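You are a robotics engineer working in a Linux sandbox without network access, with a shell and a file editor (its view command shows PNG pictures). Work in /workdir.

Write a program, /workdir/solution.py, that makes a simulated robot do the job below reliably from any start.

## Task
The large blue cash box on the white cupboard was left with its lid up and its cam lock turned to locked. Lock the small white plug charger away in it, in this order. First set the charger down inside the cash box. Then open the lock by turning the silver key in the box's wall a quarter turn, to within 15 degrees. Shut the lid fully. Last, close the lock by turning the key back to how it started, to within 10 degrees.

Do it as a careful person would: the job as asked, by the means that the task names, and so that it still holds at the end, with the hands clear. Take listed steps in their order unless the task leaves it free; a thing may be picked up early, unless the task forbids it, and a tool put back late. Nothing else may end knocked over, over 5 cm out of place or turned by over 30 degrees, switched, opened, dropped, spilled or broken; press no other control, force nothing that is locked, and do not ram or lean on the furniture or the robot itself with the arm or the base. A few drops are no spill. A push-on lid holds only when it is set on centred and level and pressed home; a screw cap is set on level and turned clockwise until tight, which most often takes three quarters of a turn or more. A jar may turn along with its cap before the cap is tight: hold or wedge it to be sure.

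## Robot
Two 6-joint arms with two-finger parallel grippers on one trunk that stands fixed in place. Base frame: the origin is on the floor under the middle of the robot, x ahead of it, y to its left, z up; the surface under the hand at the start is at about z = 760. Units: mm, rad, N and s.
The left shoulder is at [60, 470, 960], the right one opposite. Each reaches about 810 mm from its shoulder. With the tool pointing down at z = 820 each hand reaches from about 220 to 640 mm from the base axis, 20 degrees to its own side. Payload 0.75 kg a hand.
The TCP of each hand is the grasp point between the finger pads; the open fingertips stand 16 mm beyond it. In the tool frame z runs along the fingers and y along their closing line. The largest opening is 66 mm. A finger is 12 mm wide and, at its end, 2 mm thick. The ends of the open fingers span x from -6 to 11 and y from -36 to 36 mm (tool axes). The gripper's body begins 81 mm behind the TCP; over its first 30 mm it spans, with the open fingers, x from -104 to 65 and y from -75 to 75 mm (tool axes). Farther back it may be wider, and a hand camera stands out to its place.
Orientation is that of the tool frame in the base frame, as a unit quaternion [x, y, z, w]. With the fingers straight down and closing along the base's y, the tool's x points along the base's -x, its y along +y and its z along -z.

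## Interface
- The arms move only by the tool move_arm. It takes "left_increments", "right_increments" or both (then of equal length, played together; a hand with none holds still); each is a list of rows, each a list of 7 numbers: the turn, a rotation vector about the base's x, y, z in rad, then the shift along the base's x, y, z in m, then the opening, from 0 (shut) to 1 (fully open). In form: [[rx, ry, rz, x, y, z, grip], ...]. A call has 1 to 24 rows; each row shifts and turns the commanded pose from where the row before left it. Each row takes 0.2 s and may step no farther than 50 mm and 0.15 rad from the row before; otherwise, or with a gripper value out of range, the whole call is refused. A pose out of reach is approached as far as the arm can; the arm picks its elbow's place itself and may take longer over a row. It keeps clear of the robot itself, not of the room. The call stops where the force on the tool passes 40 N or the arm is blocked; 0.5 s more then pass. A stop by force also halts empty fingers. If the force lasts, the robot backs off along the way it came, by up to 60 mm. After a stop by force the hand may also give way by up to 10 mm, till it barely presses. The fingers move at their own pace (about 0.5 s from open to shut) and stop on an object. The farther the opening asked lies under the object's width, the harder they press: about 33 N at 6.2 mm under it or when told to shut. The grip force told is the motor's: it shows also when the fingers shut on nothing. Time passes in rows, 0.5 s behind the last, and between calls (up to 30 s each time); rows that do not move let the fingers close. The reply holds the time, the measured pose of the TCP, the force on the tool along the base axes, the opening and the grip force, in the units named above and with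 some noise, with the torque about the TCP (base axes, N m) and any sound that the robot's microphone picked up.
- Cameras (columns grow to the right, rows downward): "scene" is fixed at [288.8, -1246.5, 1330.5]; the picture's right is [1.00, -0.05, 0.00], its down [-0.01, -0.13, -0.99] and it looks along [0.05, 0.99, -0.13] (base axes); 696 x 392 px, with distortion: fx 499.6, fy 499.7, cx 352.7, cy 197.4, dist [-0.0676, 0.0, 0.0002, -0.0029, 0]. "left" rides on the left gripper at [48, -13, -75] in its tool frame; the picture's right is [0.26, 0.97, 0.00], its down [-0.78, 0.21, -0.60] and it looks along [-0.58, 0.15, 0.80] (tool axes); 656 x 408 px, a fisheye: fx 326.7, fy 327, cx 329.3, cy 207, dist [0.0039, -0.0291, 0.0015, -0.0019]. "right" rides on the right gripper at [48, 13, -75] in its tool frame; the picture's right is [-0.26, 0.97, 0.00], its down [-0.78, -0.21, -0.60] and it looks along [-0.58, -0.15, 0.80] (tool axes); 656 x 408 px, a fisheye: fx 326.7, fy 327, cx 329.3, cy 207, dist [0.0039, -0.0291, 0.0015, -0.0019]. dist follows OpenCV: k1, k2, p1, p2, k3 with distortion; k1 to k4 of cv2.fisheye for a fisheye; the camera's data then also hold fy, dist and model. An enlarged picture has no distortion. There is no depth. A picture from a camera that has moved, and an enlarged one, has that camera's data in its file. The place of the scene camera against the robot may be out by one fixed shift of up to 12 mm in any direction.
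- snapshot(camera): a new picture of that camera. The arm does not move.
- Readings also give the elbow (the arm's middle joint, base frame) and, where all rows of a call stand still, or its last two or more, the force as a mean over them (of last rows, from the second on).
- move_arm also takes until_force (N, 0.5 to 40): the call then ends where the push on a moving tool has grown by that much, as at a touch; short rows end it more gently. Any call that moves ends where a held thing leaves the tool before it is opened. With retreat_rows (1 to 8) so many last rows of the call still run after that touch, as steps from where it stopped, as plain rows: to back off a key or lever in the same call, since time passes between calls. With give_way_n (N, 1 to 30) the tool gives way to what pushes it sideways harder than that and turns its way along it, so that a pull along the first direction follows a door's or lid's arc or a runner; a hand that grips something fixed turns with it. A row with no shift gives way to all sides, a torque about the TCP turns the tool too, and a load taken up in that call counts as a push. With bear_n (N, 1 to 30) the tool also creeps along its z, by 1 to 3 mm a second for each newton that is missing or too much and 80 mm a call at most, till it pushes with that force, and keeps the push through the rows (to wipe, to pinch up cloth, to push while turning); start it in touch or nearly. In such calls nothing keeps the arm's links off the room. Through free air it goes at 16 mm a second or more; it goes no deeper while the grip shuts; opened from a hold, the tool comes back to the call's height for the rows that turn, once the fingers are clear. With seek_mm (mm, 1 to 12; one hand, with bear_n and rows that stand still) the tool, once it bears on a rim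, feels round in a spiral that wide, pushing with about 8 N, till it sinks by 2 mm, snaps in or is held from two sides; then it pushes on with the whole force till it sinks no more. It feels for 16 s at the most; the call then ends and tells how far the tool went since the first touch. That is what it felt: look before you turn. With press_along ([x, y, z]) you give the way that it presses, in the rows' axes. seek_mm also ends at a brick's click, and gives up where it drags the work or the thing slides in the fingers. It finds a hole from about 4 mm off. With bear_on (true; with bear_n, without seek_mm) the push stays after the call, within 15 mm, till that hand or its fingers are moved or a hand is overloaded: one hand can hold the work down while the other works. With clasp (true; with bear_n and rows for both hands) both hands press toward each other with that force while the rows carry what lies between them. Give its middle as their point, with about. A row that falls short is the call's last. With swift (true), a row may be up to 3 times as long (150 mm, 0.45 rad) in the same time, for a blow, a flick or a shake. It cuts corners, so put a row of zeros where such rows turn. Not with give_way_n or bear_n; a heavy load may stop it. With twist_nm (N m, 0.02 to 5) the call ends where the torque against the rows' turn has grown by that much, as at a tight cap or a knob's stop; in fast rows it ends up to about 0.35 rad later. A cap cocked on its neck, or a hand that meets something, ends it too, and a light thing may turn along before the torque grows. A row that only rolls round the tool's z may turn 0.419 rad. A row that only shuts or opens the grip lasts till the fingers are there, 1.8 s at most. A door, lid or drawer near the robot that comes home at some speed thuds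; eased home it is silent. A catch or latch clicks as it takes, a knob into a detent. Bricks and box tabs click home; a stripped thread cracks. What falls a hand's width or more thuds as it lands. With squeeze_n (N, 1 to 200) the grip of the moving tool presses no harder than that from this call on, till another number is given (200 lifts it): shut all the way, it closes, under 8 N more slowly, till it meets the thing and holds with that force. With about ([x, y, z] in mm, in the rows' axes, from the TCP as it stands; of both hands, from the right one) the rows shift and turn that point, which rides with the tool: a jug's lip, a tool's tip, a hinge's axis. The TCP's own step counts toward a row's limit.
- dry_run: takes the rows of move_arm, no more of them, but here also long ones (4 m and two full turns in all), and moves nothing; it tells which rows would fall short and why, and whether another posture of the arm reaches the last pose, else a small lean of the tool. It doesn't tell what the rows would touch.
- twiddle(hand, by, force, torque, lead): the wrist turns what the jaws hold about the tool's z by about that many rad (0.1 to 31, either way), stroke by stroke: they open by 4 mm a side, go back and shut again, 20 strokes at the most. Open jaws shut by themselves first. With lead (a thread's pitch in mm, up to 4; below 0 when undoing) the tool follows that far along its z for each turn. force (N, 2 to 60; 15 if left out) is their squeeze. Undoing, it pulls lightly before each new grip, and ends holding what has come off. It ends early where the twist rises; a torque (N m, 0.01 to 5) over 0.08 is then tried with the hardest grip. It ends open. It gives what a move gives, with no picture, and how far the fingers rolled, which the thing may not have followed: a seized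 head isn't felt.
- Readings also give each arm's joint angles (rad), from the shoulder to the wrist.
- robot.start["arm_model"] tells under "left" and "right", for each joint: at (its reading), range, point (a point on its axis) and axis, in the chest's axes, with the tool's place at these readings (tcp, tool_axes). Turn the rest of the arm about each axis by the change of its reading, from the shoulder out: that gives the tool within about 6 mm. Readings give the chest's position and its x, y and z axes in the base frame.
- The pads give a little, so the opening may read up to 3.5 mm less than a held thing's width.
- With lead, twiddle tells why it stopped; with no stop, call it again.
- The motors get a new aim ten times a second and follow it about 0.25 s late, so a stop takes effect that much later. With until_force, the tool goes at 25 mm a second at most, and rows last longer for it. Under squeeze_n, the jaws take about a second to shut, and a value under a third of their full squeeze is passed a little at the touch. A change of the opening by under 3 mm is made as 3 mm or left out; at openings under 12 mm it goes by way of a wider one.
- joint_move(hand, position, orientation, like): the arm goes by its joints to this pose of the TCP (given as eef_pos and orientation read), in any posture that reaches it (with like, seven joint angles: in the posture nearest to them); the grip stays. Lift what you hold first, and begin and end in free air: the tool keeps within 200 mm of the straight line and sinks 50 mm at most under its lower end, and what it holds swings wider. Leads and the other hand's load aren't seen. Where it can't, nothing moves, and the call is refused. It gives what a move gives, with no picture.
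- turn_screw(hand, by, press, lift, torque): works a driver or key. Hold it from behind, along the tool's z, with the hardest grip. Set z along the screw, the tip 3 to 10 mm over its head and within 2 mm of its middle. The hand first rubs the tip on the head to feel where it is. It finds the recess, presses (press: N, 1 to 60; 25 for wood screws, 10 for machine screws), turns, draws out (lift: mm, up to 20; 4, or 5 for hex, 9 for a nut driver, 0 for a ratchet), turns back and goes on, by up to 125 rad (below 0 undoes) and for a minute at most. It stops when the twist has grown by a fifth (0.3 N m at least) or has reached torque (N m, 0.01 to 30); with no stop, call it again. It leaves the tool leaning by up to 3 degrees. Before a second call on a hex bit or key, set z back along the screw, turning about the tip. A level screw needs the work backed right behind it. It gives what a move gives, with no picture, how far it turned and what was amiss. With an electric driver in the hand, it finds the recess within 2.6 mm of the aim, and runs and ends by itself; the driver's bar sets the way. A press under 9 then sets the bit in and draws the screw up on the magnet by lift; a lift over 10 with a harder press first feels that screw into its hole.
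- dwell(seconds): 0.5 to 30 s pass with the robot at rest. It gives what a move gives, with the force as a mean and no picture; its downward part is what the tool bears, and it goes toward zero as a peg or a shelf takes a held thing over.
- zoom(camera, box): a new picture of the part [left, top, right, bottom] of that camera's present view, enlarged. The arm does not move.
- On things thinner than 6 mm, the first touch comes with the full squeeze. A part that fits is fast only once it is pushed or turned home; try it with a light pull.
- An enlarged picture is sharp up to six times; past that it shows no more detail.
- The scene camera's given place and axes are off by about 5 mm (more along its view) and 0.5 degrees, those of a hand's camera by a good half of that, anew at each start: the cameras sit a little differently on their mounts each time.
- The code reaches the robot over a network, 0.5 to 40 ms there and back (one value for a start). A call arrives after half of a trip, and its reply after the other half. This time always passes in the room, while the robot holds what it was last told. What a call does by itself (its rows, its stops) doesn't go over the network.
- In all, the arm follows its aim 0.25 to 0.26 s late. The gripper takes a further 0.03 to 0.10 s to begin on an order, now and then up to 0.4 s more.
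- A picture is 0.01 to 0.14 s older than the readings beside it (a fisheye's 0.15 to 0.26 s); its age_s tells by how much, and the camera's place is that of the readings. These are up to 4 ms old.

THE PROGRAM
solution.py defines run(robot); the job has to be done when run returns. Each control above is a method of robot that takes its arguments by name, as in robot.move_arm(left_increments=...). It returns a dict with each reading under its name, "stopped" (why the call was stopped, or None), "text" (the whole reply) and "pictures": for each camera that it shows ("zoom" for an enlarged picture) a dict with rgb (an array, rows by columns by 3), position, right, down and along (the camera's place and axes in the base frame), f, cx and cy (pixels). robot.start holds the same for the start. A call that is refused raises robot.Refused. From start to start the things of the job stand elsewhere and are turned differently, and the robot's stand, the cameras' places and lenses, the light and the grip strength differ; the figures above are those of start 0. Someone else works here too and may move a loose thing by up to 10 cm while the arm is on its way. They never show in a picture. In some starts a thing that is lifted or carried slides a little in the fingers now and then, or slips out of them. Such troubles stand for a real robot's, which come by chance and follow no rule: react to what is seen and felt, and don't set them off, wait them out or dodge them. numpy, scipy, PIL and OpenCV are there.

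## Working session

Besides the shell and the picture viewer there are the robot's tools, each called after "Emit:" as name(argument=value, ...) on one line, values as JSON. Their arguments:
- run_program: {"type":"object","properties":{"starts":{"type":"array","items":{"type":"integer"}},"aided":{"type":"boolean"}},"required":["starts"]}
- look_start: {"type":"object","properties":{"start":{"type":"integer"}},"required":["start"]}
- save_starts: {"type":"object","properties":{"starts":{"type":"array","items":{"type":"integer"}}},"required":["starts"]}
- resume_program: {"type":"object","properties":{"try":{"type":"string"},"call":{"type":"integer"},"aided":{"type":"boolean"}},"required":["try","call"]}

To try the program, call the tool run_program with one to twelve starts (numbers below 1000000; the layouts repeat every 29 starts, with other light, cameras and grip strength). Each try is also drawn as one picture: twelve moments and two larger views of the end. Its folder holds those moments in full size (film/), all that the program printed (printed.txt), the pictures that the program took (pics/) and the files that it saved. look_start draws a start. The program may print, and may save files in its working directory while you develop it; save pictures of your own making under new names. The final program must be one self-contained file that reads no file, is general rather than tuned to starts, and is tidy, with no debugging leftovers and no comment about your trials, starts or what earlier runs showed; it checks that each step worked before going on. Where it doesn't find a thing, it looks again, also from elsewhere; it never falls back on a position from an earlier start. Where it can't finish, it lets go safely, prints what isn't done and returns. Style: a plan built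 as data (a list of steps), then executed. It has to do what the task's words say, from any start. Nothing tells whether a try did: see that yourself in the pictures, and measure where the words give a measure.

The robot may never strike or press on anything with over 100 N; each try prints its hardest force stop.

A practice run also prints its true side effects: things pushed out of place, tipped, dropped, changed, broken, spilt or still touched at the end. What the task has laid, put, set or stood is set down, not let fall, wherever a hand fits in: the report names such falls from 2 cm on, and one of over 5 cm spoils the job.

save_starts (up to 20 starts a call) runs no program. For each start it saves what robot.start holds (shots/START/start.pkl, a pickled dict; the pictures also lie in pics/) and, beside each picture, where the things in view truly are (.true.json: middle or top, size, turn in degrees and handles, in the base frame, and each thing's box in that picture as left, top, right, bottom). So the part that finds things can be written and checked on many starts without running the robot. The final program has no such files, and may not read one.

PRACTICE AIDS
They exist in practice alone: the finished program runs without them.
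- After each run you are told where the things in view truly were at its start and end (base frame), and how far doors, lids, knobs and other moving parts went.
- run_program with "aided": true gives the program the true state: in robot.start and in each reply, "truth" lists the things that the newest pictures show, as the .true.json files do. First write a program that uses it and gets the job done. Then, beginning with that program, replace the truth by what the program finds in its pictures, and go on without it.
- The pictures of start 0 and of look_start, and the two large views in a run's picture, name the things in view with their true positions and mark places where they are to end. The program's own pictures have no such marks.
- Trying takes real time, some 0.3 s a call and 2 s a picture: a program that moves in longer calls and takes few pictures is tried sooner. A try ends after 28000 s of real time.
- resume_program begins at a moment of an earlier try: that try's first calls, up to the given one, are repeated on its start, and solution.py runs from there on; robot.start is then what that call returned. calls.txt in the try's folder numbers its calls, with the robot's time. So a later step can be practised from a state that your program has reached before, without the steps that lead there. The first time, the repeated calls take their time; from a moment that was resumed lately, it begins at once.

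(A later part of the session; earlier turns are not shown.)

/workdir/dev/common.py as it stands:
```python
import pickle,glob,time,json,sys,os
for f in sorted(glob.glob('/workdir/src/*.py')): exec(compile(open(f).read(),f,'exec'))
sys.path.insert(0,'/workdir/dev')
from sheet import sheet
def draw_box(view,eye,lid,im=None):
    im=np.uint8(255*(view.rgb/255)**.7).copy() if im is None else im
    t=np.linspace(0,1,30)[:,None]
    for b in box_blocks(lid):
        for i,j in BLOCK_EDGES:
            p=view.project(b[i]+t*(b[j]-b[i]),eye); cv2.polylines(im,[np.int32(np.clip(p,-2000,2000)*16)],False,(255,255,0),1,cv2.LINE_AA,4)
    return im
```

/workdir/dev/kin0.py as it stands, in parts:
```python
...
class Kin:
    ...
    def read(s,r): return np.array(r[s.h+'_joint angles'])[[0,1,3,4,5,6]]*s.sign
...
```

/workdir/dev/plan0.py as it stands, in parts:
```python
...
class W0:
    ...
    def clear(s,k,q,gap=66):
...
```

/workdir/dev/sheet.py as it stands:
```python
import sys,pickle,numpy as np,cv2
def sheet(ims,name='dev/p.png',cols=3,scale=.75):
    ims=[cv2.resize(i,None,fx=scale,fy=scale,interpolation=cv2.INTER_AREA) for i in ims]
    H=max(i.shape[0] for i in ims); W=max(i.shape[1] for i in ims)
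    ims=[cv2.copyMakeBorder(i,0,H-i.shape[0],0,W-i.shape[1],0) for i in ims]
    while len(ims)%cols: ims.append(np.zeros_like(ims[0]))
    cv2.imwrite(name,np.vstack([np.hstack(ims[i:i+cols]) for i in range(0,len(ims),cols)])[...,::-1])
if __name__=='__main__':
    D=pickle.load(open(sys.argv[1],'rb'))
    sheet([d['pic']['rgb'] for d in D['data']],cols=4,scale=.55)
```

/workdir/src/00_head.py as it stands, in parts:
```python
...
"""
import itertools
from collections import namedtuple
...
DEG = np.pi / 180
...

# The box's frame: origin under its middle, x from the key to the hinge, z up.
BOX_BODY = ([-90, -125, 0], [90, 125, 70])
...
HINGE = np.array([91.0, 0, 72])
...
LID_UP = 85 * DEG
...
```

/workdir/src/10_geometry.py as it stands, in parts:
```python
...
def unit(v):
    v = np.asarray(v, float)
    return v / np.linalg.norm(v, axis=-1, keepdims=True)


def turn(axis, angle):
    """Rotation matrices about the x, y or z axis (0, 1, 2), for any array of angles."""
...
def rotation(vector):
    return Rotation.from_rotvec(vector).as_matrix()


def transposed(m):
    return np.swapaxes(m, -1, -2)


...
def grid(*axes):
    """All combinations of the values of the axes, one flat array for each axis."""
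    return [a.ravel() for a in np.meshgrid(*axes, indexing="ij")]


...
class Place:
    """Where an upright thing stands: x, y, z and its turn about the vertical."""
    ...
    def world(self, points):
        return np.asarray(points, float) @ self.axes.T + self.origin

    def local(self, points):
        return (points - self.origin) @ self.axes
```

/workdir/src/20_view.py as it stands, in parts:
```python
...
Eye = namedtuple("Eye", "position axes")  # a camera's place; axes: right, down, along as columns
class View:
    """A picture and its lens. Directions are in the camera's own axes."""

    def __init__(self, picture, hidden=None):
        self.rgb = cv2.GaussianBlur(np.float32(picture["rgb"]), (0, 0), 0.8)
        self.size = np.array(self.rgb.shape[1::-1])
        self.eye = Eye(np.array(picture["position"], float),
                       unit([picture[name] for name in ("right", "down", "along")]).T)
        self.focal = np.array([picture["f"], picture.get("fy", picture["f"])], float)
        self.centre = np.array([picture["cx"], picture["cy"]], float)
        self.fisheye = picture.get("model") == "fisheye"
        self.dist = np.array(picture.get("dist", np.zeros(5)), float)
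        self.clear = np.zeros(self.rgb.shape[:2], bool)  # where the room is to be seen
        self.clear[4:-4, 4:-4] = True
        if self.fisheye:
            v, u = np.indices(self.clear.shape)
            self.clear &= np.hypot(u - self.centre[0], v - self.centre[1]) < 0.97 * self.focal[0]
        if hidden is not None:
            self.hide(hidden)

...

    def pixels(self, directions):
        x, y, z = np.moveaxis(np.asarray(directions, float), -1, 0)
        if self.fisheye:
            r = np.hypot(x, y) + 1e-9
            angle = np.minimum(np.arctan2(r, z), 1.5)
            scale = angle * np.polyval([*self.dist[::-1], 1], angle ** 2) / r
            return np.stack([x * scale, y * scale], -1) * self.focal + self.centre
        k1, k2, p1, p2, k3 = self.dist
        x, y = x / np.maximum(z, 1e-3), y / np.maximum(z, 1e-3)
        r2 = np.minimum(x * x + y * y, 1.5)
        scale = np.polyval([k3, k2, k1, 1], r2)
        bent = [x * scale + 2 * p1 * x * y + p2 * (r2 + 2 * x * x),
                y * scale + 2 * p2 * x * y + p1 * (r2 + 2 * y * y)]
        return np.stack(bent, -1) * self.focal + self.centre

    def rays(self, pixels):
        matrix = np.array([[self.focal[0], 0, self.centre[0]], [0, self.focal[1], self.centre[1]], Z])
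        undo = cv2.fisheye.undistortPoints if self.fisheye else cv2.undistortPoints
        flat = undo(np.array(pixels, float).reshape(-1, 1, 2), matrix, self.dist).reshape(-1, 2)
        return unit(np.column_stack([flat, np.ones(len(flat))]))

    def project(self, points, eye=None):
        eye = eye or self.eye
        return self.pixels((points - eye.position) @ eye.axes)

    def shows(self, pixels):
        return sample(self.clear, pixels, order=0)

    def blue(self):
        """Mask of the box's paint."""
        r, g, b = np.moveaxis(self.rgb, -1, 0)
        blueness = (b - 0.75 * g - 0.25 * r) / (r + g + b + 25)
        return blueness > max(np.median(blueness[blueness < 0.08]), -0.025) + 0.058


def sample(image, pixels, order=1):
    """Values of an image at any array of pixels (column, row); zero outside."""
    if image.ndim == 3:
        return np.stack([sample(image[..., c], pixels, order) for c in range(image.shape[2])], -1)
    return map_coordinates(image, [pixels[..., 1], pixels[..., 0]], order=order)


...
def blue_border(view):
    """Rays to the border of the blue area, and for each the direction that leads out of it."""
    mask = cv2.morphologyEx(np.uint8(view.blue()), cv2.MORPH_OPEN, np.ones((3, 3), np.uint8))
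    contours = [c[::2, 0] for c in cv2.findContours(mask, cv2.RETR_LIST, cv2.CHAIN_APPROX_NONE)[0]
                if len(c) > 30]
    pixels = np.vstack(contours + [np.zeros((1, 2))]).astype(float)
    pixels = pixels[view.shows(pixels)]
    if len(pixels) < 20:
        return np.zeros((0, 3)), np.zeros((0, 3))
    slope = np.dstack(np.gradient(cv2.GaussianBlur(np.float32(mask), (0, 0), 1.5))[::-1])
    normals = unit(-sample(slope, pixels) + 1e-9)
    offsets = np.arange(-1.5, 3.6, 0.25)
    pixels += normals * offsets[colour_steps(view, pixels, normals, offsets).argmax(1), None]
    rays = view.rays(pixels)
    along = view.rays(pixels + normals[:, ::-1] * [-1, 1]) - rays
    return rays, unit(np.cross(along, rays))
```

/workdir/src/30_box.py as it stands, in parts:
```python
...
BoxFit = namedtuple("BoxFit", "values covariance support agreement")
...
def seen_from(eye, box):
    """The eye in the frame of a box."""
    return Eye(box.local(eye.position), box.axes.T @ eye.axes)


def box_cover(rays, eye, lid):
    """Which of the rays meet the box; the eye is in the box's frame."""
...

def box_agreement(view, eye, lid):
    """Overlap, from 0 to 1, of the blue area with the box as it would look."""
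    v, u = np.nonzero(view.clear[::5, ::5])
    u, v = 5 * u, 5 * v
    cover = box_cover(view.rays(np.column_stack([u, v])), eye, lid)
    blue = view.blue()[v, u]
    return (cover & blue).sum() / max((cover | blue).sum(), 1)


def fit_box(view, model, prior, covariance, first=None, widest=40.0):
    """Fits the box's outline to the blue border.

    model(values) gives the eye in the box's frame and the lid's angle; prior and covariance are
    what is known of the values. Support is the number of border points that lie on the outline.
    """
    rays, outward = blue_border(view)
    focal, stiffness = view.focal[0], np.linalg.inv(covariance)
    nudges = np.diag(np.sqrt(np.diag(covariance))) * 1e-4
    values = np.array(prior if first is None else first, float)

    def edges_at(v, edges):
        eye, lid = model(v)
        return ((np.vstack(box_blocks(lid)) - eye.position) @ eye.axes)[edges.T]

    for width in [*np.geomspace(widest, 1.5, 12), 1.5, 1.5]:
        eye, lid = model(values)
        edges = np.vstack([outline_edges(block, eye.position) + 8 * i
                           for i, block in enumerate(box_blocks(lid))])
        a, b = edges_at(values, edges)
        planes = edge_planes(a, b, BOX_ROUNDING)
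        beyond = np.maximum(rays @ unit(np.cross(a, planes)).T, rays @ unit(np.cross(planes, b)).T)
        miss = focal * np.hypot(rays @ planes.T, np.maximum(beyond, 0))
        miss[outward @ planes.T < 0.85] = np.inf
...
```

View /workdir/dev/p.png

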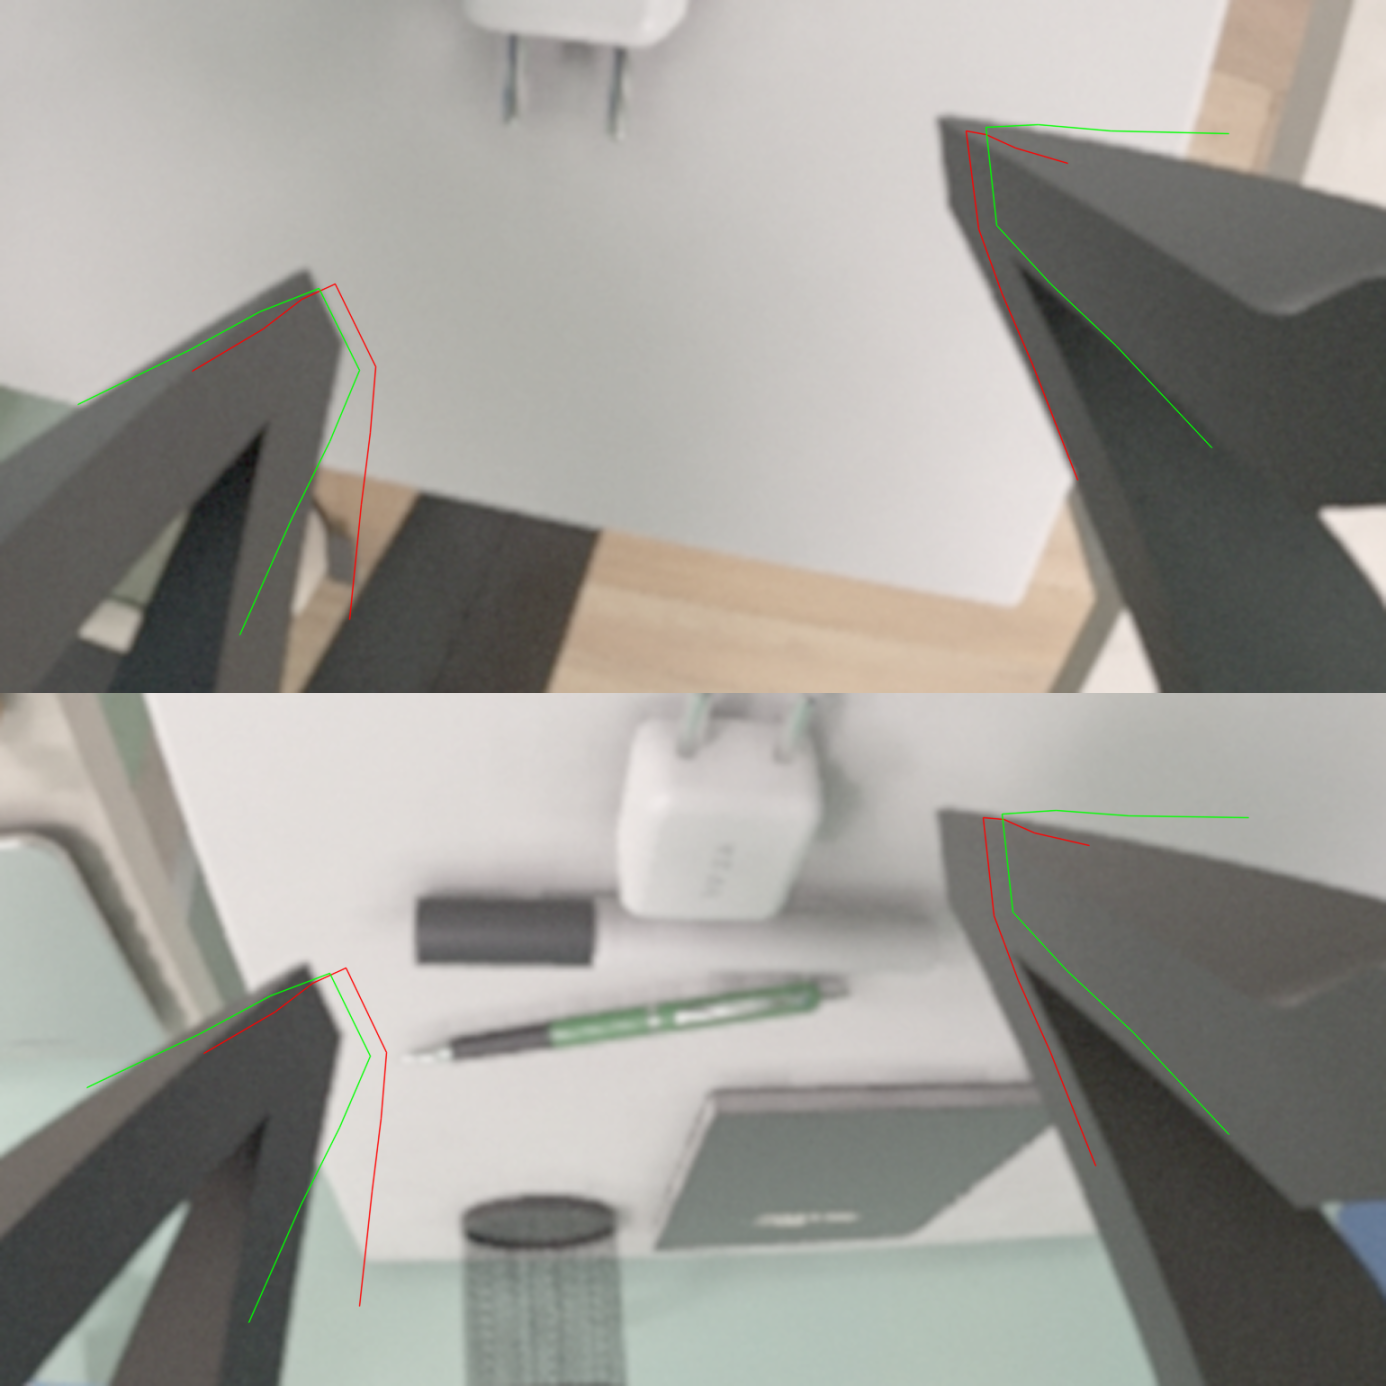

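```bash
cd /workdir; cat >> src/10_geometry.py <<'E'


def best(score, centre, spans, count, rounds):
    """The values that score highest on grids that get finer round by round, and their score.

    score takes rows of values and the share of the first grid's spacing that the present one has.
    """
    steps = np.column_stack(grid(*[np.linspace(-1, 1, count)] * len(spans))) * spans
    for fineness in (2.5 / (count - 1)) ** np.arange(rounds):
        values = centre + fineness * steps
        scores = score(values, fineness)
        centre = values[scores.argmax()]
    return centre, scores.max()
E
cat > src/40_arm.py <<'E'


# ---------------------------------------------------------------- the arms

UPPER_ARM, FOREARM, HAND = np.array([60.0, 0, 300]), 300.0, 199.9
FLANGE = np.array([[0, 0, 1.0], [0, 1, 0], [-1, 0, 0]])  # the tool's axes in those of the last joint
JOINT_LIMITS = np.array([[-3, -1.7, 0.35, -2.95, 0.25, -2.95], [3, 1.15, 2.9, 2.95, 2.1, 2.95]])
OPEN = 66.0
TIP = 16.4  # how far the fingers reach beyond the TCP
LEFT_CAMERA = Eye(np.array([48.1, -12.7, -74.85]),
                  unit([[0.256, 0.9667, 0], [-0.7755, 0.2055, -0.597], [-0.5772, 0.1527, 0.8022]]).T)
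FINGER_OUTLINE = np.array([[12, 11.7, -4.6], [8.6, 0, TIP], [-1.8, 0, TIP], [-9.3, 2, -4.6]])
FINGER_SECTIONS = np.array([  # z; from and to in x; from and to in y, counted from the pad
    [-70, -20, 22, 6, 26], [-50, -27, 29, 4, 26], [-35, -22, 22, 3, 23], [-12, -13, 15, 1, 15],
    [0, -8, 12, 0.5, 9.5], [TIP, -2, 9, 0, 1.5]])

Posture = namedtuple("Posture", "tcp axes elbow wrist")


def finger_spheres():
    """Spheres (x, y, z, radius) that fill one finger, with its pad at y = 0."""
    spheres, z = [], TIP - 1.5
    while z > -70:
        x0, x1, y0, y1 = (np.interp(z, FINGER_SECTIONS[:, 0], c) for c in FINGER_SECTIONS.T[1:])
        radius = max(1.5, (y1 - y0) / 2)
        spheres += [[x, (y0 + y1) / 2, z, radius] for x in np.linspace(x0 + radius, x1 - radius, 3)]
        z -= 1.5 * radius
    return np.array(spheres)


FINGER = finger_spheres()
GRIPPER_BODY = np.array(
    [[x, y, -93, 12.5] for x in (-9, 10) for y in np.linspace(-63, 63, 7)]
    + [[x, y, z, 1] for x in (-19, 21) for y in (-74, 74) for z in (-82, -105)]
    + [[-5, 0, -118, 29], [0, 0, -150, 30], [0, 0, -185, 32], [-85, 0, -118, 27], [-50, 0, -120, 17],
       [54, -13, -77, 15], [33, -13, -84, 10]])


def fingers(gap):
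    one = FINGER + [0, gap / 2, 0, 0]
    return np.vstack([one, one * [1, -1, 1, 1]])


def reachable(joints):
    return ((joints > JOINT_LIMITS[0]) & (joints < JOINT_LIMITS[1])).all(-1)


class Stopped(Failure):
    """A move was cut short."""


class Arm:
    """One arm. Joints and poses are the true ones: the readings plus the errors known so far."""

    def __init__(self, robot, name):
        self.robot, self.name = robot, name
        self.side = 1 if name == "left" else -1
        self.signs = np.array([-1, 1, 1, -1, 1, -1]) if name == "left" else np.ones(6)
        self.shoulder = np.array([60.0, 470 * self.side, 960])
        mirror = np.array([1, self.side, 1])
        self.camera = Eye(LEFT_CAMERA.position * mirror, LEFT_CAMERA.axes * mirror[:, None] * [self.side, 1, 1])
        self.body = GRIPPER_BODY * [*mirror, 1]
        self.load = np.zeros((0, 4))  # spheres of what the hand holds
        self.errors = np.zeros(6)
        self.note(robot.start)
        self.home, self.aim, self.slack, self.opening = self.read, self.read, np.zeros(6), OPEN

    def note(self, reply):
        self.read = np.array(reply[self.name + "_joint angles"])[[0, 1, 3, 4, 5, 6]] * self.signs
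        self.gap = reply[self.name + "_finger_gap"]

    @property
    def joints(self):
        return self.read + self.errors

    def posture(self, joints=None):
        q = np.moveaxis(self.joints if joints is None else np.asarray(joints), -1, 0)
        upper = turn(2, q[0]) @ turn(1, q[1])
        fore = upper @ turn(1, q[2] - np.pi / 2)
        hand = fore @ turn(0, q[3]) @ turn(1, q[4]) @ turn(0, q[5])
        elbow = self.shoulder + upper @ UPPER_ARM
        wrist = elbow + FOREARM * fore[..., 0]
        return Posture(wrist + HAND * hand[..., 0], hand @ FLANGE, elbow, wrist)

    def solve(self, tcp, axes):
        """Joints for poses of the tool; nan where one is out of reach."""
        x, y, z = np.moveaxis(tcp - HAND * axes[..., 2] - self.shoulder, -1, 0)
        span, upper = np.sqrt(x * x + y * y + z * z), np.linalg.norm(UPPER_ARM)
        crook = np.arctan2(UPPER_ARM[0], UPPER_ARM[2])
        with np.errstate(invalid="ignore"):
            rise = np.arccos((upper ** 2 + span ** 2 - FOREARM ** 2) / (2 * upper * span))
            elbow = np.arccos((span ** 2 - upper ** 2 - FOREARM ** 2) / (2 * upper * FOREARM)) + crook
        waist, shoulder = np.arctan2(y, x), np.arccos(z / span) - rise - crook
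        m = transposed(turn(2, waist) @ turn(1, shoulder + elbow - np.pi / 2)) @ axes @ FLANGE.T
        return np.stack([waist, shoulder, elbow, np.arctan2(m[..., 1, 0], -m[..., 2, 0]),
                         np.arccos(np.clip(m[..., 0, 0], -1, 1)), np.arctan2(m[..., 0, 1], m[..., 0, 2])], -1)

    def eye(self, joints):
        tcp, axes = self.posture(joints)[:2]
        return Eye(tcp + axes @ self.camera.position, axes @ self.camera.axes)

    def spheres(self, joints, gap):
        """Centres (for each row of joints) and radii of spheres that fill the fingers, load, hand and arm."""
        tcp, axes, elbow, wrist = self.posture(np.atleast_2d(joints))
        hand = np.vstack([fingers(gap), self.load, self.body])
        share = np.linspace(0, 1, 8)[:, None]
        centres = np.concatenate([tcp[:, None] + hand[:, :3] @ transposed(axes),
                                  elbow[:, None] + share * (wrist - elbow)[:, None],
                                  self.shoulder + share * (elbow - self.shoulder)[:, None]], 1)
        return centres, np.r_[hand[:, 3], np.full(16, 32)]

    def calibrate_camera(self, view):
        """Finds where the camera sits from the dark outline of the fingertips; tells whether it could."""
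        share = np.linspace(0.12, 0.88, 7)[:, None, None]
        along = np.diff(FINGER_OUTLINE, axis=0)
        points = (FINGER_OUTLINE[:-1] + share * along).reshape(-1, 3) + Y * self.gap / 2
        ahead = points + 0.1 * np.tile(unit(along), (len(share), 1))
        points, ahead = np.vstack([points, ahead * [1, -1, 1]]), np.vstack([ahead, points * [1, -1, 1]])
        outward = unit(view.project(ahead, self.camera) - view.project(points, self.camera))[:, ::-1] * [-1, 1]
        directions, grey = (points - self.camera.position) @ self.camera.axes, view.rgb.mean(2)

        def contrast(shifts, fineness):
            pixels, reach = view.pixels(directions - shifts[:, None]), max(0.8, 3 * fineness) * outward
            return np.tanh((sample(grey, pixels + reach) - sample(grey, pixels - reach)) / 40).mean(1)

        shift, score = best(contrast, np.zeros(3), [7, 7, 12], 11, 3)
        if score > 0.2:
            self.camera = Eye(self.camera.position + self.camera.axes @ shift, self.camera.axes)
        return score > 0.2

    def play(self, joints):
        """Half of the way by which each joint's aim has to turn back before the joint follows."""
        reach = np.linalg.norm((self.posture(joints).wrist - self.shoulder)[:2])
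        return np.array([0.003, 0.008 + 2e-5 * reach, 0.005, 0.003, 0.003, 0.003])

    def follow(self, path, speed=150.0, opening=None, rest=1, **limits):
        """Moves through rows of joints at a speed in mm/s and then stands for some rows."""
        self.opening = self.opening if opening is None else opening
        here, aims = self.joints, [self.aim]
        for there in np.reshape(path, (-1, 6)):
            slack = np.where(np.abs(there - here) > 0.002, np.sign(there - here), self.slack)
            take_up = (slack - self.slack) * self.play(here)
            if np.abs(take_up).max() > 0.012:
                aims.append(aims[-1] + take_up)
                take_up = 0
            line = aims[-1] + np.linspace(0, 1, 21)[:, None] * (there - here + take_up)
            steps = 20 * np.linalg.norm(self.increments(line).reshape(-1, 2, 3), axis=2).max(0)
            count = np.ceil(max(steps[1] * 1000, steps[0] * 300, np.abs(there - here).max() * 250, 1) / (0.2 * speed))
            aims += list(np.linspace(line[0], line[-1], int(count) + 1)[1:])
            here, self.slack = there, slack
        aims += aims[-1:] * rest
        rows = np.column_stack([self.increments(np.array(aims)), np.full(len(aims) - 1, self.opening / OPEN)])
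        for first in range(0, len(rows), 24):
            reply = self.robot.move_arm(**{self.name + "_increments": rows[first:first + 24].tolist()}, **limits)
            self.note(reply)
            if reply["stopped"]:
                self.aim, self.slack = self.read, np.zeros(6)
                raise Stopped(f"the {self.name} arm was stopped ({reply['stopped']})")
        self.aim = aims[-1]

    def increments(self, aims):
        tcp, axes = self.posture(aims)[:2]
        turns = Rotation.from_matrix(axes[1:] @ transposed(axes[:-1])).as_rotvec()
        return np.hstack([turns, np.diff(tcp, axis=0) / 1000])

    def grip(self, opening, **limits):
        self.follow([], opening=opening, rest=3, **limits)
E
cat > src/50_sight.py <<'E'


# ---------------------------------------------------------------- what the cameras tell

class Sight:
    """The joint estimate of the box, its lid, the scene camera's error and the arms' joint errors."""

    BOX, LID, SCENE = slice(0, 4), 4, slice(5, 11)
    JOINTS = {"left": slice(11, 17), "right": slice(17, 23)}
    JOINT_SPREAD = [0.02, 0.015, 0.015, 0.045, 0.03, 0.04]

    def __init__(self, robot, arms):
        self.robot, self.arms = robot, arms
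        self.values = np.r_[0, 0, CUPBOARD_HEIGHT, 0, LID_UP, np.zeros(18)]
        self.covariance = np.diag(np.r_[500, 500, 30, 3, 0.1, [8] * 3, [0.008] * 3, self.JOINT_SPREAD * 2] ** 2)
        self.uncalibrated = {arm.name for arm in arms if not arm.calibrate_camera(View(robot.start["pictures"][arm.name]))}

    @property
    def box(self):
        return Place(self.values[self.BOX])

    @property
    def lid(self):
        return self.values[self.LID]

    def doubt(self, part, spread):
        """Allows for a change of some of the values by about that much."""
        index = np.atleast_1d(np.arange(len(self.values))[part])
        self.covariance[index, index] += np.square(spread)

    def adopt(self, fit):
        self.values, self.covariance = fit.values, fit.covariance
        for arm in self.arms:
            arm.errors = self.values[self.JOINTS[arm.name]]

    def hand_view(self, arm):
        """A new picture of an arm's camera, and the function that places its eye for given values."""
        view = View(self.robot.snapshot(camera=arm.name)["pictures"][arm.name])
        if arm.name in self.uncalibrated and arm.calibrate_camera(view):
            self.uncalibrated.remove(arm.name)
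        hand = np.vstack([fingers(arm.gap), arm.load])
        view.hide((hand[:, :3] - arm.camera.position) @ arm.camera.axes, 1.25 * hand[:, 3] + 1.5)
        self.doubt(self.JOINTS[arm.name], 0.003)
        return view, lambda values: arm.eye(arm.read + values[self.JOINTS[arm.name]])

    def scene_view(self):
        """The same for the scene camera."""
        view = View(self.robot.snapshot(camera="scene")["pictures"]["scene"])
        given = view.eye
        for arm in self.arms:
            centres, radii = arm.spheres(arm.joints, arm.gap)
            nearer = np.linalg.norm(centres[0] - given.position, axis=1) < np.linalg.norm([550, 200, 900] - given.position)
            view.hide((centres[0, nearer] - given.position) @ given.axes, radii[nearer] + 12)

        def eye(values):
            error = values[self.SCENE]
            return Eye(given.position + error[:3], rotation(error[3:]) @ given.axes)

        return view, eye

    def fit(self, view, eye, first=None, widest=40.0):
        def model(values):
            return seen_from(eye(values), Place(values[self.BOX])), values[self.LID]

        return fit_box(view, model, self.values, self.covariance, first, widest)
E
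python3 - <<'E'
s=open('/workdir/src/20_view.py').read()
a=s.index('        if hidden is not None:'); b=s.index('    def pixels(self')
s=s[:a]+'''
    def hide(self, centres, radii):
        """Marks what lies behind spheres as not to be seen."""
        mask = np.uint8(self.clear)
        around = np.linspace(0, 2 * np.pi, 12, endpoint=False)[:, None]
        for centre, radius in zip(centres, radii):
            if centre[2] > 0:
                across = unit(np.cross(centre, Y))
                ring = np.cos(around) * across + np.sin(around) * unit(np.cross(centre, across))
                cv2.fillConvexPoly(mask, np.int32(self.pixels(centre + radius * ring)), 0)
        self.clear = mask > 0

'''+s[b:]
s=s.replace('def __init__(self, picture, hidden=None)','def __init__(self, picture)')
open('/workdir/src/20_view.py','w').write(s)
s=open('/workdir/src/00_head.py').read()
s=s.replace("# The box's frame:","CUPBOARD_HEIGHT = 900.0  # roughly; the pictures tell it better\n\n# The box's frame:")
open('/workdir/src/00_head.py','w').write(s)
E
cat >> dev/common.py <<'E'
np.set_printoptions(linewidth=200,suppress=True,precision=2)
class Fake:
    def __init__(s,start): s.start=start; s.pics=dict(start['pictures'])
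    def snapshot(s,camera): return dict(pictures=s.pics)
def load_start(s): return pickle.load(open(f'/workdir/shots/{s}/start.pkl','rb'))
def true_things(s):
    T={}
    for c in('left','right','scene'):
        for t in json.load(open(f'/workdir/shots/{s}/pics/000_{c}.true.json'))['things']: T[t['name']]=t
    return T
def true_box(T):
    l=T['cash box lid']; ax=np.array(l['axis']); yaw=np.arctan2(-ax[0],ax[1])
    if 'cash box key' in T: d=np.array(l['pivot'])-T['cash box key']['pivot']; yaw=(yaw+np.arctan2(d[1],d[0]))/2
    return Place([*(np.array(l['pivot'])-turn(2,yaw)@HINGE),yaw])
E
cat > dev/t_cal.py <<'E'
exec(open('/workdir/dev/common.py').read())
Xs=pickle.load(open('dev/mounts.pkl','rb')); E=[]
for s in range(29):
    r=Fake(load_start(s))
    for h in('left','right'):
        a=Arm(r,h); c0=a.camera; t=time.time(); ok=a.calibrate_camera(View(r.pics[h])); t=time.time()-t
        sh=(a.camera.position-c0.position)@c0.axes; E.append(sh-Xs[f'{s}{h}'][:3])
        if not ok or np.abs(E[-1]).max()>1: print(s,h,ok,sh,E[-1])
print(np.mean(E,0),np.std(E,0),t)
E
python3 dev/t_cal.py
```

```text
6 left True [-1.49  1.66 -2.7 ] [ 1.74 -1.09  5.16]
18 right True [-0.35 -0.44  1.95] [-1.24 -0.71  2.94]
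[ 0.04  0.12 -0.03] [0.41 0.23 0.81] 0.02593994140625
```

```bash
cd /workdir; python3 - <<'E'
s=open('/workdir/src/40_arm.py').read()
s=s.replace('''dark outline of the fingertips; tells whether it could."""''','''dark outline of the open fingertips, if this view shows it best."""''')
s=s.replace("reshape(-1, 3) + Y * self.gap / 2","reshape(-1, 3) + Y * OPEN / 2")
s=s.replace('''        if score > 0.2:
            self.camera = Eye(self.camera.position + self.camera.axes @ shift, self.camera.axes)
        return score > 0.2
''','''        if score > self.camera_score + 0.05:
            self.camera = Eye(self.camera.position + self.camera.axes @ shift, self.camera.axes)
            self.camera_score = score
''')
s=s.replace('''        self.home, self.aim, self.slack, self.opening = self.read, self.read, np.zeros(6), OPEN
''','''        self.home, self.aim, self.slack, self.opening = self.read, self.read, np.zeros(6), OPEN
        self.camera_score = 0.15
        self.calibrate_camera(View(robot.start["pictures"][name]))
''')
open('/workdir/src/40_arm.py','w').write(s)
s=open('/workdir/src/50_sight.py').read()
s=s.replace('''        self.uncalibrated = {arm.name for arm in arms if not arm.calibrate_camera(View(robot.start["pictures"][arm.name]))}
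''','')
s=s.replace('''        if arm.name in self.uncalibrated and arm.calibrate_camera(view):
            self.uncalibrated.remove(arm.name)
''','''        if arm.gap > OPEN - 1:
            arm.calibrate_camera(view)
''')
s+='''
    def search(self, view, eye):
        """Looks for the box all over a picture; tells whether it is there."""
        count, _, sizes, middles = cv2.connectedComponentsWithStats(np.uint8(view.blue & view.clear))
        seen, guesses = eye(self.values), []
        for patch in 1 + np.argsort(-sizes[1:, cv2.CC_STAT_AREA])[:2]:
            ray = seen.axes @ view.rays(middles[patch])[0]
            middle = seen.position + ray * (self.values[2] + 90 - seen.position[2]) / ray[2]
            for yaw in np.arange(0, 360, 15) * DEG:
                box = Place([*(middle - turn(2, yaw) @ [35, 0, 0])[:2], self.values[2], yaw])
                guesses.append((box_agreement(view, seen_from(seen, box), self.lid), *box.values))
        fits = []
        for _, *values in sorted(guesses, reverse=True)[:6]:
            self.values[self.BOX] = values
            fits.append(self.fit(view, eye, widest=20))
        self.fits = fits
        fit = max(fits, key=lambda f: f.agreement, default=None)
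        if fit is None or fit.agreement < 0.75:
            return False
        self.adopt(fit)
        return True
'''
open('/workdir/src/50_sight.py','w').write(s)
s=open('/workdir/src/20_view.py').read()
s=s.replace('''    def blue(self):
        """Mask''','''    @functools.cached_property
    def probes(self):
        """Rays through a coarse net of the pixels that show the room, and whether each is blue."""
        v, u = 4 * np.array(np.nonzero(self.clear[::4, ::4]))
        return self.rays(np.column_stack([u, v])), self.blue[v, u]

    @functools.cached_property
    def blue(self):
        """Mask''').replace('view.blue()','view.blue')
open('/workdir/src/20_view.py','w').write(s)
s=open('/workdir/src/30_box.py').read()
s=s.replace('''    v, u = np.nonzero(view.clear[::5, ::5])
    u, v = 5 * u, 5 * v
    cover = box_cover(view.rays(np.column_stack([u, v])), eye, lid)
    blue = view.blue()[v, u]
''','''    rays, blue = view.probes
    cover = box_cover(rays, eye, lid)
''')
open('/workdir/src/30_box.py','w').write(s)
E
sed -i 's/^import itertools/import functools\nimport itertools/' src/00_head.py
cat > dev/t_scene.py <<'E'
exec(open('/workdir/dev/common.py').read())
ims=[]
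for s in range(29):
    r=Fake(load_start(s)); arms=[Arm(r,'left'),Arm(r,'right')]; S=Sight(r,arms); t=time.time()
    v,eye=S.scene_view(); ok=S.search(v,eye); tb=true_box(true_things(s)); e=S.box.values-tb.values
    print(s,ok,e[:3].round(0),round(((e[3]/DEG+180)%360-180),1),round(S.lid/DEG,1),np.sqrt(np.diag(S.covariance))[:3].round(0),[f'{f.agreement:.2f}/{f.support}/{((f.values[3]-tb.yaw)/DEG+180)%360-180:.0f}' for f in S.fits],round(time.time()-t,1))
E
python3 dev/t_scene.py
```

```text
0 True [ -8.  24. -12.] 0.0 84.7 [15. 10. 10.] ['0.92/140/0', '0.80/91/-25', '0.80/91/-25', '0.92/140/0', '0.80/91/-25', '0.45/88/-62'] 0.3
1 True [-1. -8. -1.] -0.1 85.0 [12.  8.  9.] ['0.98/210/-0', '0.75/62/-45', '0.75/62/-45', '0.98/210/-0', '0.98/210/-0', '0.73/50/-51'] 0.3
2 True [  4.  -3. -12.] -0.0 85.0 [12.  9.  9.] ['0.98/236/-0', '0.98/236/-0', '0.85/114/-113', '0.98/236/-0', '0.85/114/-113', '0.98/236/-0'] 0.3
3 True [ 12.  -8. -21.] 0.6 84.6 [ 9. 11.  9.] ['0.90/314/1', '0.90/314/1', '0.90/314/1', '0.90/314/1', '0.90/314/1', '0.71/90/122'] 0.3
4 True [ -81. -206.   97.] -81.3 96.5 [13. 13. 13.] ['0.85/80/-81', '0.59/58/-92', '0.64/75/-180', '0.82/68/-84', '0.64/75/-180', '0.85/80/-81'] 0.3
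5 True [-0. 12. -1.] 0.2 84.9 [11.  9.  8.] ['0.98/220/0', '0.98/220/0', '0.98/220/0', '0.76/86/50', '0.76/85/50', '0.76/86/50'] 0.3
6 True [ -1.  11. -14.] -0.2 84.8 [12.  9.  9.] ['0.97/258/-0', '0.97/258/-0', '0.97/258/-0', '0.79/103/-101', '0.97/258/-0', '0.97/258/-0'] 0.4
7 True [-20.  12.  -4.] 0.2 84.9 [14. 10. 12.] ['0.98/166/0', '0.98/166/0', '0.98/166/0', '0.98/166/0', '0.83/93/-97', '0.83/93/-97'] 0.4
8 True [-9. 10. -3.] 0.8 85.1 [12.  9. 10.] ['0.98/219/1', '0.98/219/1', '0.98/219/1', '0.98/219/1', '0.83/103/-108', '0.98/219/1'] 0.3
9 True [  0.   4. -14.] 0.0 86.4 [10. 11.  8.] ['0.84/174/0', '0.84/174/0', '0.82/175/1', '0.61/149/-180', '0.61/149/-180', '0.64/60/24'] 0.3
10 False [-90.  -3.   5.] -133.3 85.0 [500. 500.  30.] ['0.51/95/-74', '0.50/93/-73', '0.47/90/-46', '0.47/119/-80', '0.55/90/-125', '0.45/76/-153'] 0.5
11 True [-11.  -2.   8.] -4.7 81.7 [12.  8.  9.] ['0.41/70/-46', '0.42/66/-38', '0.93/185/-5', '0.42/66/-38', '0.88/129/-89', '0.43/64/-132'] 0.3
12 True [71. 23. 13.] -23.5 99.3 [ 8. 11.  9.] ['0.82/186/-24', '0.82/186/-24', '0.82/186/-24', '0.62/107/139', '0.82/185/-24', '0.55/92/179'] 0.4
13 False [-125.   42.    5.] 49.4 85.0 [500. 500.  30.] ['0.62/122/-87', '0.62/122/-87', '0.62/122/-86', '0.31/62/179', '0.35/57/-173', '0.63/57/48'] 0.5
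14 True [ 7. 11. -7.] -0.4 85.1 [12.  8.  9.] ['0.96/222/-0', '0.79/89/-35', '0.96/222/-0', '0.79/89/-35', '0.79/88/-35', '0.48/94/-65'] 0.3
15 True [-8. -5. -5.] -0.2 85.3 [12.  8.  9.] ['0.85/125/-12', '0.85/122/-13', '0.98/209/-0', '0.98/209/-0', '0.49/85/-57', '0.49/85/-57'] 0.3
16 True [  5.  -8. -17.] -0.3 83.8 [ 9. 11.  9.] ['0.84/269/-0', '0.84/269/-0', '0.84/269/-0', '0.69/57/122', '0.84/269/-0', '0.84/269/-0'] 0.3
17 True [-7. 18. -4.] 0.6 85.1 [17. 11. 13.] ['0.79/105/1', '0.79/105/1', '0.39/39/-38', '0.39/39/-38', '0.40/36/-118', '0.40/36/-118'] 0.3
18 True [-4. 10. -5.] -0.1 85.1 [14.  9. 10.] ['0.97/169/-0', '0.81/79/-49', '0.97/169/-0', '0.81/79/-49', '0.97/169/-0', '0.81/79/-49'] 0.3
19 True [ 3. 10. -4.] 0.4 84.7 [12.  9.  8.] ['0.96/201/0', '0.76/100/40', '0.96/201/0', '0.96/201/0', '0.76/100/40', '0.96/201/0'] 0.3
20 True [  9.  -7. -11.] 0.3 83.4 [ 9. 11.  9.] ['0.83/243/0', '0.83/242/0', '0.83/213/0', '0.53/54/101', '0.53/56/101', '0.83/242/0'] 0.3
21 True [  6. -17.  -4.] -1.5 85.0 [14.  9. 10.] ['0.95/123/-1', '0.18/51/-24', '0.95/123/-1', '0.18/57/-152', '0.18/51/-24', '0.18/57/-152'] 0.3
22 True [ -2.   7. -37.] 0.2 84.8 [ 9. 13. 10.] ['0.70/82/-130', '0.64/74/-121', '0.69/138/-179', '0.94/269/0', '0.94/269/0', '0.94/269/0'] 0.4
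23 True [ 6.  5. -5.] -0.1 84.4 [12.  9.  9.] ['0.98/180/-0', '0.98/180/-0', '0.77/71/57', '0.98/180/-0', '0.77/71/57', '0.98/180/-0'] 0.3
24 True [  1.   7. -22.] 0.8 84.3 [ 8. 11.  9.] ['0.91/340/1', '0.91/340/1', '0.91/340/1', '0.77/115/136', '0.91/340/1', '0.75/186/-180'] 0.4
25 True [  3.  -4. -11.] 0.2 85.3 [ 8. 11.  9.] ['0.89/241/0', '0.74/97/21', '0.89/241/0', '0.73/93/23', '0.53/77/65', '0.74/96/21'] 0.3
26 True [ -7.   6. -36.] 5.2 84.7 [14. 10. 11.] ['0.84/102/5', '0.84/102/5', '0.39/36/-38', '0.84/102/5', '0.38/40/-128', '0.84/102/5'] 0.3
27 True [-2.  0. -6.] 0.5 83.8 [ 9. 11.  9.] ['0.88/290/1', '0.88/290/1', '0.88/290/1', '0.88/290/1', '0.66/52/127', '0.88/290/1'] 0.4
28 True [ 1. 16. -5.] -0.1 85.0 [12.  9.  9.] ['0.99/222/-0', '0.99/222/-0', '0.80/68/-75', '0.99/222/-0', '0.99/222/-0', '0.80/68/-75'] 0.3
```

```bash
cd /workdir; cat > src/50_sight.py <<'E'


# ---------------------------------------------------------------- what the cameras tell

class Sight:
    """The joint estimate of the box, its lid and the arms' joint errors. Each hand picture refines it."""

    BOX, LID = slice(0, 4), slice(4, 5)
    JOINTS = {"left": slice(5, 11), "right": slice(11, 17)}
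    JOINT_SPREAD = [0.02, 0.012, 0.012, 0.045, 0.03, 0.04]

    def __init__(self, robot, arms):
        self.robot, self.arms = robot, arms
        self.values = np.r_[0, 0, CUPBOARD_HEIGHT, 0, LID_UP, np.zeros(12)]
        self.covariance = np.diag(np.r_[200, 200, 20, 1, 0.04, self.JOINT_SPREAD * 2] ** 2)
        self.random = np.random.default_rng(0)

    @property
    def box(self):
        return Place(self.values[self.BOX])

    @property
    def lid(self):
        return self.values[self.LID][0]

    def doubt(self, part, spread):
        """Allows for a change of a part of the values by about that much."""
        index = np.arange(len(self.values))[part]
        self.covariance[index, index] += np.square(spread)

    def blue_places(self):
        """Rough places of the larger blue patches in the scene camera's picture, the largest first."""
        view = View(self.robot.snapshot(camera="scene")["pictures"]["scene"])
        _, _, sizes, middles = cv2.connectedComponentsWithStats(np.uint8(view.blue))
        patches = [i for i in 1 + np.argsort(-sizes[1:, cv2.CC_STAT_AREA]) if sizes[i, cv2.CC_STAT_AREA] > 300]
        return [view.on_level(middles[i], self.box.origin[2] + 90) for i in patches]

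    def view(self, arm):
        """A new picture of an arm's camera."""
        view = View(self.robot.snapshot(camera=arm.name)["pictures"][arm.name])
        if arm.gap > OPEN - 1:
            arm.calibrate_camera(view)
        hand = np.vstack([fingers(arm.gap), arm.load])
        view.hide((hand[:, :3] - arm.camera.position) @ arm.camera.axes, 1.25 * hand[:, 3] + 1.5)
        view.eye = arm.eye(arm.joints)
        self.doubt(self.JOINTS[arm.name], 0.003)
        return view

    def match(self, arm, view, guesses):
        """Fits the box in a view from each guess of the values and adopts the best fit, if it is good."""
        def model(values):
            eye = arm.eye(arm.read + values[self.JOINTS[arm.name]])
            return seen_from(eye, Place(values[self.BOX])), values[self.LID][0]

        fits = []
        for guess in guesses:
            fit = fit_box(view, model, self.values, self.covariance, guess)
            if fit.support > 60 and fit.agreement > 0.88:
                fits.append(fit)
            if fits and fits[-1].agreement > 0.95:
                break
        if fits:
            self.values, self.covariance = max(fits, key=lambda f: f.agreement)[:2]
            for each in self.arms:
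                each.errors = self.values[self.JOINTS[each.name]]
            view.eye = arm.eye(arm.joints)
        view.matched = bool(fits)
        return view

    def look(self, arm):
        """Takes a picture and refines the estimate if the box is seen where it can be."""
        view = self.view(arm)
        others = self.random.multivariate_normal(self.values, self.covariance, 6)
        return self.match(arm, view, [self.values, *others])

    def search(self, arm, place):
        """Takes a picture and looks for the box anywhere near a place and turned any way."""
        view, guesses = self.view(arm), []
        for yaw in np.arange(-180, 180, 15) * DEG:
            def overlap(spots, _):
                boxes = (Place([*spot, self.box.origin[2], yaw]) for spot in spots)
                return np.array([box_agreement(view, seen_from(view.eye, box), self.lid, 6) for box in boxes])

            spot, score = best(overlap, place[:2], [110, 110], 5, 3)
            guesses.append((score, *spot, self.box.origin[2], yaw))
        self.values[:2] = place[:2]
        return self.match(arm, view, [np.r_[g[1:], self.values[4:]] for g in sorted(guesses, reverse=True)[:8]])
E
python3 - <<'E'
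s=open('/workdir/src/20_view.py').read()
s=s.replace('''and whether each is blue."""
        v, u = 4 * np.array(np.nonzero(self.clear[::4, ::4]))
        return self.rays(np.column_stack([u, v])), self.blue[v, u]
''','''and the blue patch of each (or 0)."""
        v, u = 4 * np.array(np.nonzero(self.clear[::4, ::4]))
        return self.rays(np.column_stack([u, v])), cv2.connectedComponents(np.uint8(self.blue))[1][v, u]
''')
s=s.replace('''    def shows(self''','''    def on_level(self, pixel, height):
        """The point at that height which a pixel shows."""
        ray = self.eye.axes @ self.rays(pixel)[0]
        return self.eye.position + ray * (height - self.eye.position[2]) / ray[2]

    def shows(self''')
s=s.replace("        self.clear = np.zeros(self.rgb","        self.matched = False  # whether the box was found in it\n        self.clear = np.zeros(self.rgb")
open('/workdir/src/20_view.py','w').write(s)
s=open('/workdir/src/30_box.py').read()
a=s.index('def box_agreement'); b=s.index('def fit_box')
s=s[:a]+'''def box_agreement(view, eye, lid, stride=1):
    """Overlap, from 0 to 1, of the box as it would look with the blue patches that it touches."""
    rays, patches = (values[::stride] for values in view.probes)
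    cover = box_cover(rays, eye, lid)
    blue = np.isin(patches, patches[cover & (patches > 0)])
    return (cover & blue).sum() / max((cover | blue).sum(), 1)


'''+s[b:]
s=s.replace("def fit_box(view, model, prior, covariance, first=None, widest=40.0):","def fit_box(view, model, prior, covariance, guess):").replace("np.array(prior if first is None else first, float)","np.array(guess, float)").replace("np.geomspace(widest,","np.geomspace(40,")
s=s.replace('''    focal, stiffness =''','''    if not len(rays):
        return BoxFit(prior, covariance, 0, 0.0)
    focal, stiffness =''')
open('/workdir/src/30_box.py','w').write(s)
E
cat > dev/t_replay.py <<'E'
exec(open('/workdir/dev/common.py').read())
CH=[]
for f in sorted(glob.glob('runs/010_start*/data.pkl')):
    D=pickle.load(open(f,'rb')); r=Fake(D['start']); arms={h:Arm(r,h) for h in('left','right')}; S=Sight(r,list(arms.values()))
    tb=Place([*D['o'],np.arctan2(D['R'][1,0],D['R'][0,0])]); out=[]; pl=S.blue_places(); print(f,[(p-tb.origin).round() for p in pl])
    order=[1,0]+list(range(2,len(D['data'])))
    for i in order:
        d=D['data'][i]; a=arms[d['hand']]; a.read=d['q']; a.gap=d['gap']; r.pics[a.name]=d['pic']; t=time.time()
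        before=S.box.local(a.posture().tcp)
        v=S.search(a,pl[0]) if i==1 else S.look(a)
        out.append(f"{a.name[0]}{d['tag']}{'+' if v.matched else '-'}{np.linalg.norm(S.box.local(a.posture().tcp)-before):.0f}({time.time()-t:.1f})")
        ch=[t for t in d['truth'] if t['name']=='plug charger']
        if ch:
            c=S.box.world(tb.local(np.array(ch[0]['centre']))); CH.append(dict(f=f,i=i,tag=d['tag'],pic=d['pic'],eye=tuple(v.eye),clear=v.clear,box=S.box.values,c=c,yaw=ch[0]['yaw']*DEG+S.box.yaw-tb.yaw,matched=v.matched))
    print(*out); print('  box err',(S.box.values-tb.values)*[1,1,1,1/DEG],S.lid/DEG,arms['left'].errors/DEG,arms['right'].errors/DEG)
pickle.dump(CH,open('dev/ch.pkl','wb'))
E
python3 dev/t_replay.py
```

```text
runs/010_start0/data.pkl [array([  -8., -187.,   95.])]
lbox+557(0.8) lbox+4(0.1) lbox+1(0.1) lbox+3(0.2) lch+4(0.1) lch+3(0.1) lkey+3(0.1) lkey+1(0.1) lkey+1(0.1) lkey+1(0.1) lkey+2(0.1) lkey+1(0.1) lhome-0(0.4) rkey+22(0.1) rkey+7(0.1) rkey+3(0.1) rch+5(0.1) rch+5(0.1) rch+4(0.1) rch-0(0.4)
  box err [ 0.23 -2.86 -1.63 -0.38] 85.12834613421876 [ 0.65  0.27  0.01 -1.33  0.26  0.28] [ 1.13 -0.02  0.11 -4.18  0.08 -2.16]
runs/010_start13/data.pkl [array([-93.,  27.,  95.]), array([ 127., -152.,   95.]), array([-175., -441.,   95.])]
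lbox+627(0.8) lbox+5(0.1) lbox+5(0.1) lbox+2(0.1) lch-0(0.5) lch-0(0.3) lkey+6(0.1) lkey+2(0.5) lkey+2(0.1) lkey+1(0.1) lkey+1(0.1) lkey+2(0.4) lhome+1(0.3) rch+22(0.1) rch-0(0.3) rch-0(0.3) rch+35(0.1)
  box err [ -1.34 -15.68  -2.88  -0.63] 84.70393699490923 [ 0.97 -0.21  0.4  -5.89 -0.7  -4.47] [-2.62 -0.74 -0.03  1.55  4.2  -3.44]
runs/010_start17/data.pkl [array([ 10., -85.,  95.]), array([  86., -855.,   95.])]
lbox+592(0.7) lbox+2(0.1) lbox+5(0.1) lbox+2(0.2) lch-0(0.7) lch-0(0.8) lkey+4(0.2) lkey+3(0.1) lkey+1(0.1) lkey+1(0.1) lkey+1(0.1) lkey+2(0.1) lhome-0(0.3) rkey+6(0.1) rkey+3(0.1) rkey+2(0.1) rch+2(0.1) rch-0(0.3) rch-0(0.0) rch+3(0.1)
  box err [ 4.22 -3.34 -3.57 -0.2 ] 85.30371828716981 [ 0.11 -0.35  0.6  -1.55 -1.81  1.65] [ 0.46 -0.02  0.19 -3.65  0.73  1.65]
runs/010_start2/data.pkl [array([30.,  0., 95.])]
lbox+546(0.7) lbox+3(0.1) lbox+7(0.1) lbox+3(0.1) lch+6(0.1) lch-0(0.3) lkey+2(0.1) lkey+1(0.1) lkey+1(0.1) lkey+1(0.1) lkey+1(0.1) lkey+1(0.1) lhome-0(0.3) rkey+9(0.1) rkey+3(0.1) rkey+2(0.1) rch+4(0.1) rch+2(0.1) rch+3(0.1) rch-0(0.3)
  box err [ 5.99 -2.02 -4.21 -0.49] 85.13192942630002 [ 0.32  0.28  0.03 -0.97 -1.59  0.86] [-0.07  0.52 -0.58 -1.29  1.25  3.14]
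runs/010_start25/data.pkl [array([-36.,  40.,  95.]), array([-207., -473.,   95.])]
lbox+508(0.8) lbox+12(0.1) lbox+1(0.1) lbox+1(0.1) lch-0(0.3) lch-0(0.3) lkey+2(0.1) lkey+1(0.1) lkey+2(0.1) lkey+2(0.1) lkey+1(0.1) lkey+1(0.1) lhome+1(0.1) rkey+17(0.1) rkey+1(0.1) rkey+15(0.1) rch-0(0.0) rch-0(0.3) rch-0(0.0) rch-0(0.3)
  box err [ 0.42 -0.66 -5.1  -0.29] 85.997455497181 [ 0.42  0.63 -0.12 -1.15  0.93 -0.82] [ 0.41  1.01 -0.18 -3.01  2.79  2.12]
runs/010_start9/data.pkl [array([  5., -12.,  95.]), array([  61., -631.,   95.])]
lbox+677(0.7) lbox+7(0.1) lbox+3(0.1) lbox+3(0.1) lch-0(0.3) lch-0(0.3) lkey+1(0.1) lkey+1(0.4) lkey+1(0.1) lkey+1(0.1) lkey+2(0.1) lkey+1(0.4) lhome-0(0.3) rch-0(0.3) rch-0(0.3) rch-0(0.3) rch+6(0.1)
  box err [ 2.9   1.46 -3.05  0.52] 84.6874521304217 [0.36 0.14 0.16 0.13 0.12 1.66] [ 0.72  0.17  0.24 -0.87 -0.48 -2.58]
```

```bash
cd /workdir; cat > dev/t_ch0.py <<'E'
exec(open('/workdir/dev/common.py').read())
ims=[]
for c in pickle.load(open('dev/ch.pkl','rb')):
    v=View(c['pic']); v.eye=Eye(*c['eye']); v.clear=c['clear']; p=v.project(c['c'])
    if v.shows(p[None])[0] and ((c['c']-v.eye.position)@v.eye.axes)[2]>0 and (c['tag']=='ch' or np.linalg.norm(c['c']-v.eye.position)<330):
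        im=cv2.getRectSubPix(c['pic']['rgb'],(130,130),tuple(p)); im=cv2.resize(im,None,fx=1.6,fy=1.6,interpolation=cv2.INTER_CUBIC); ims.append(im)
print(len(ims))
sheet(ims,cols=8,scale=1)
E
python3 dev/t_ch0.py
```

```text
38
```

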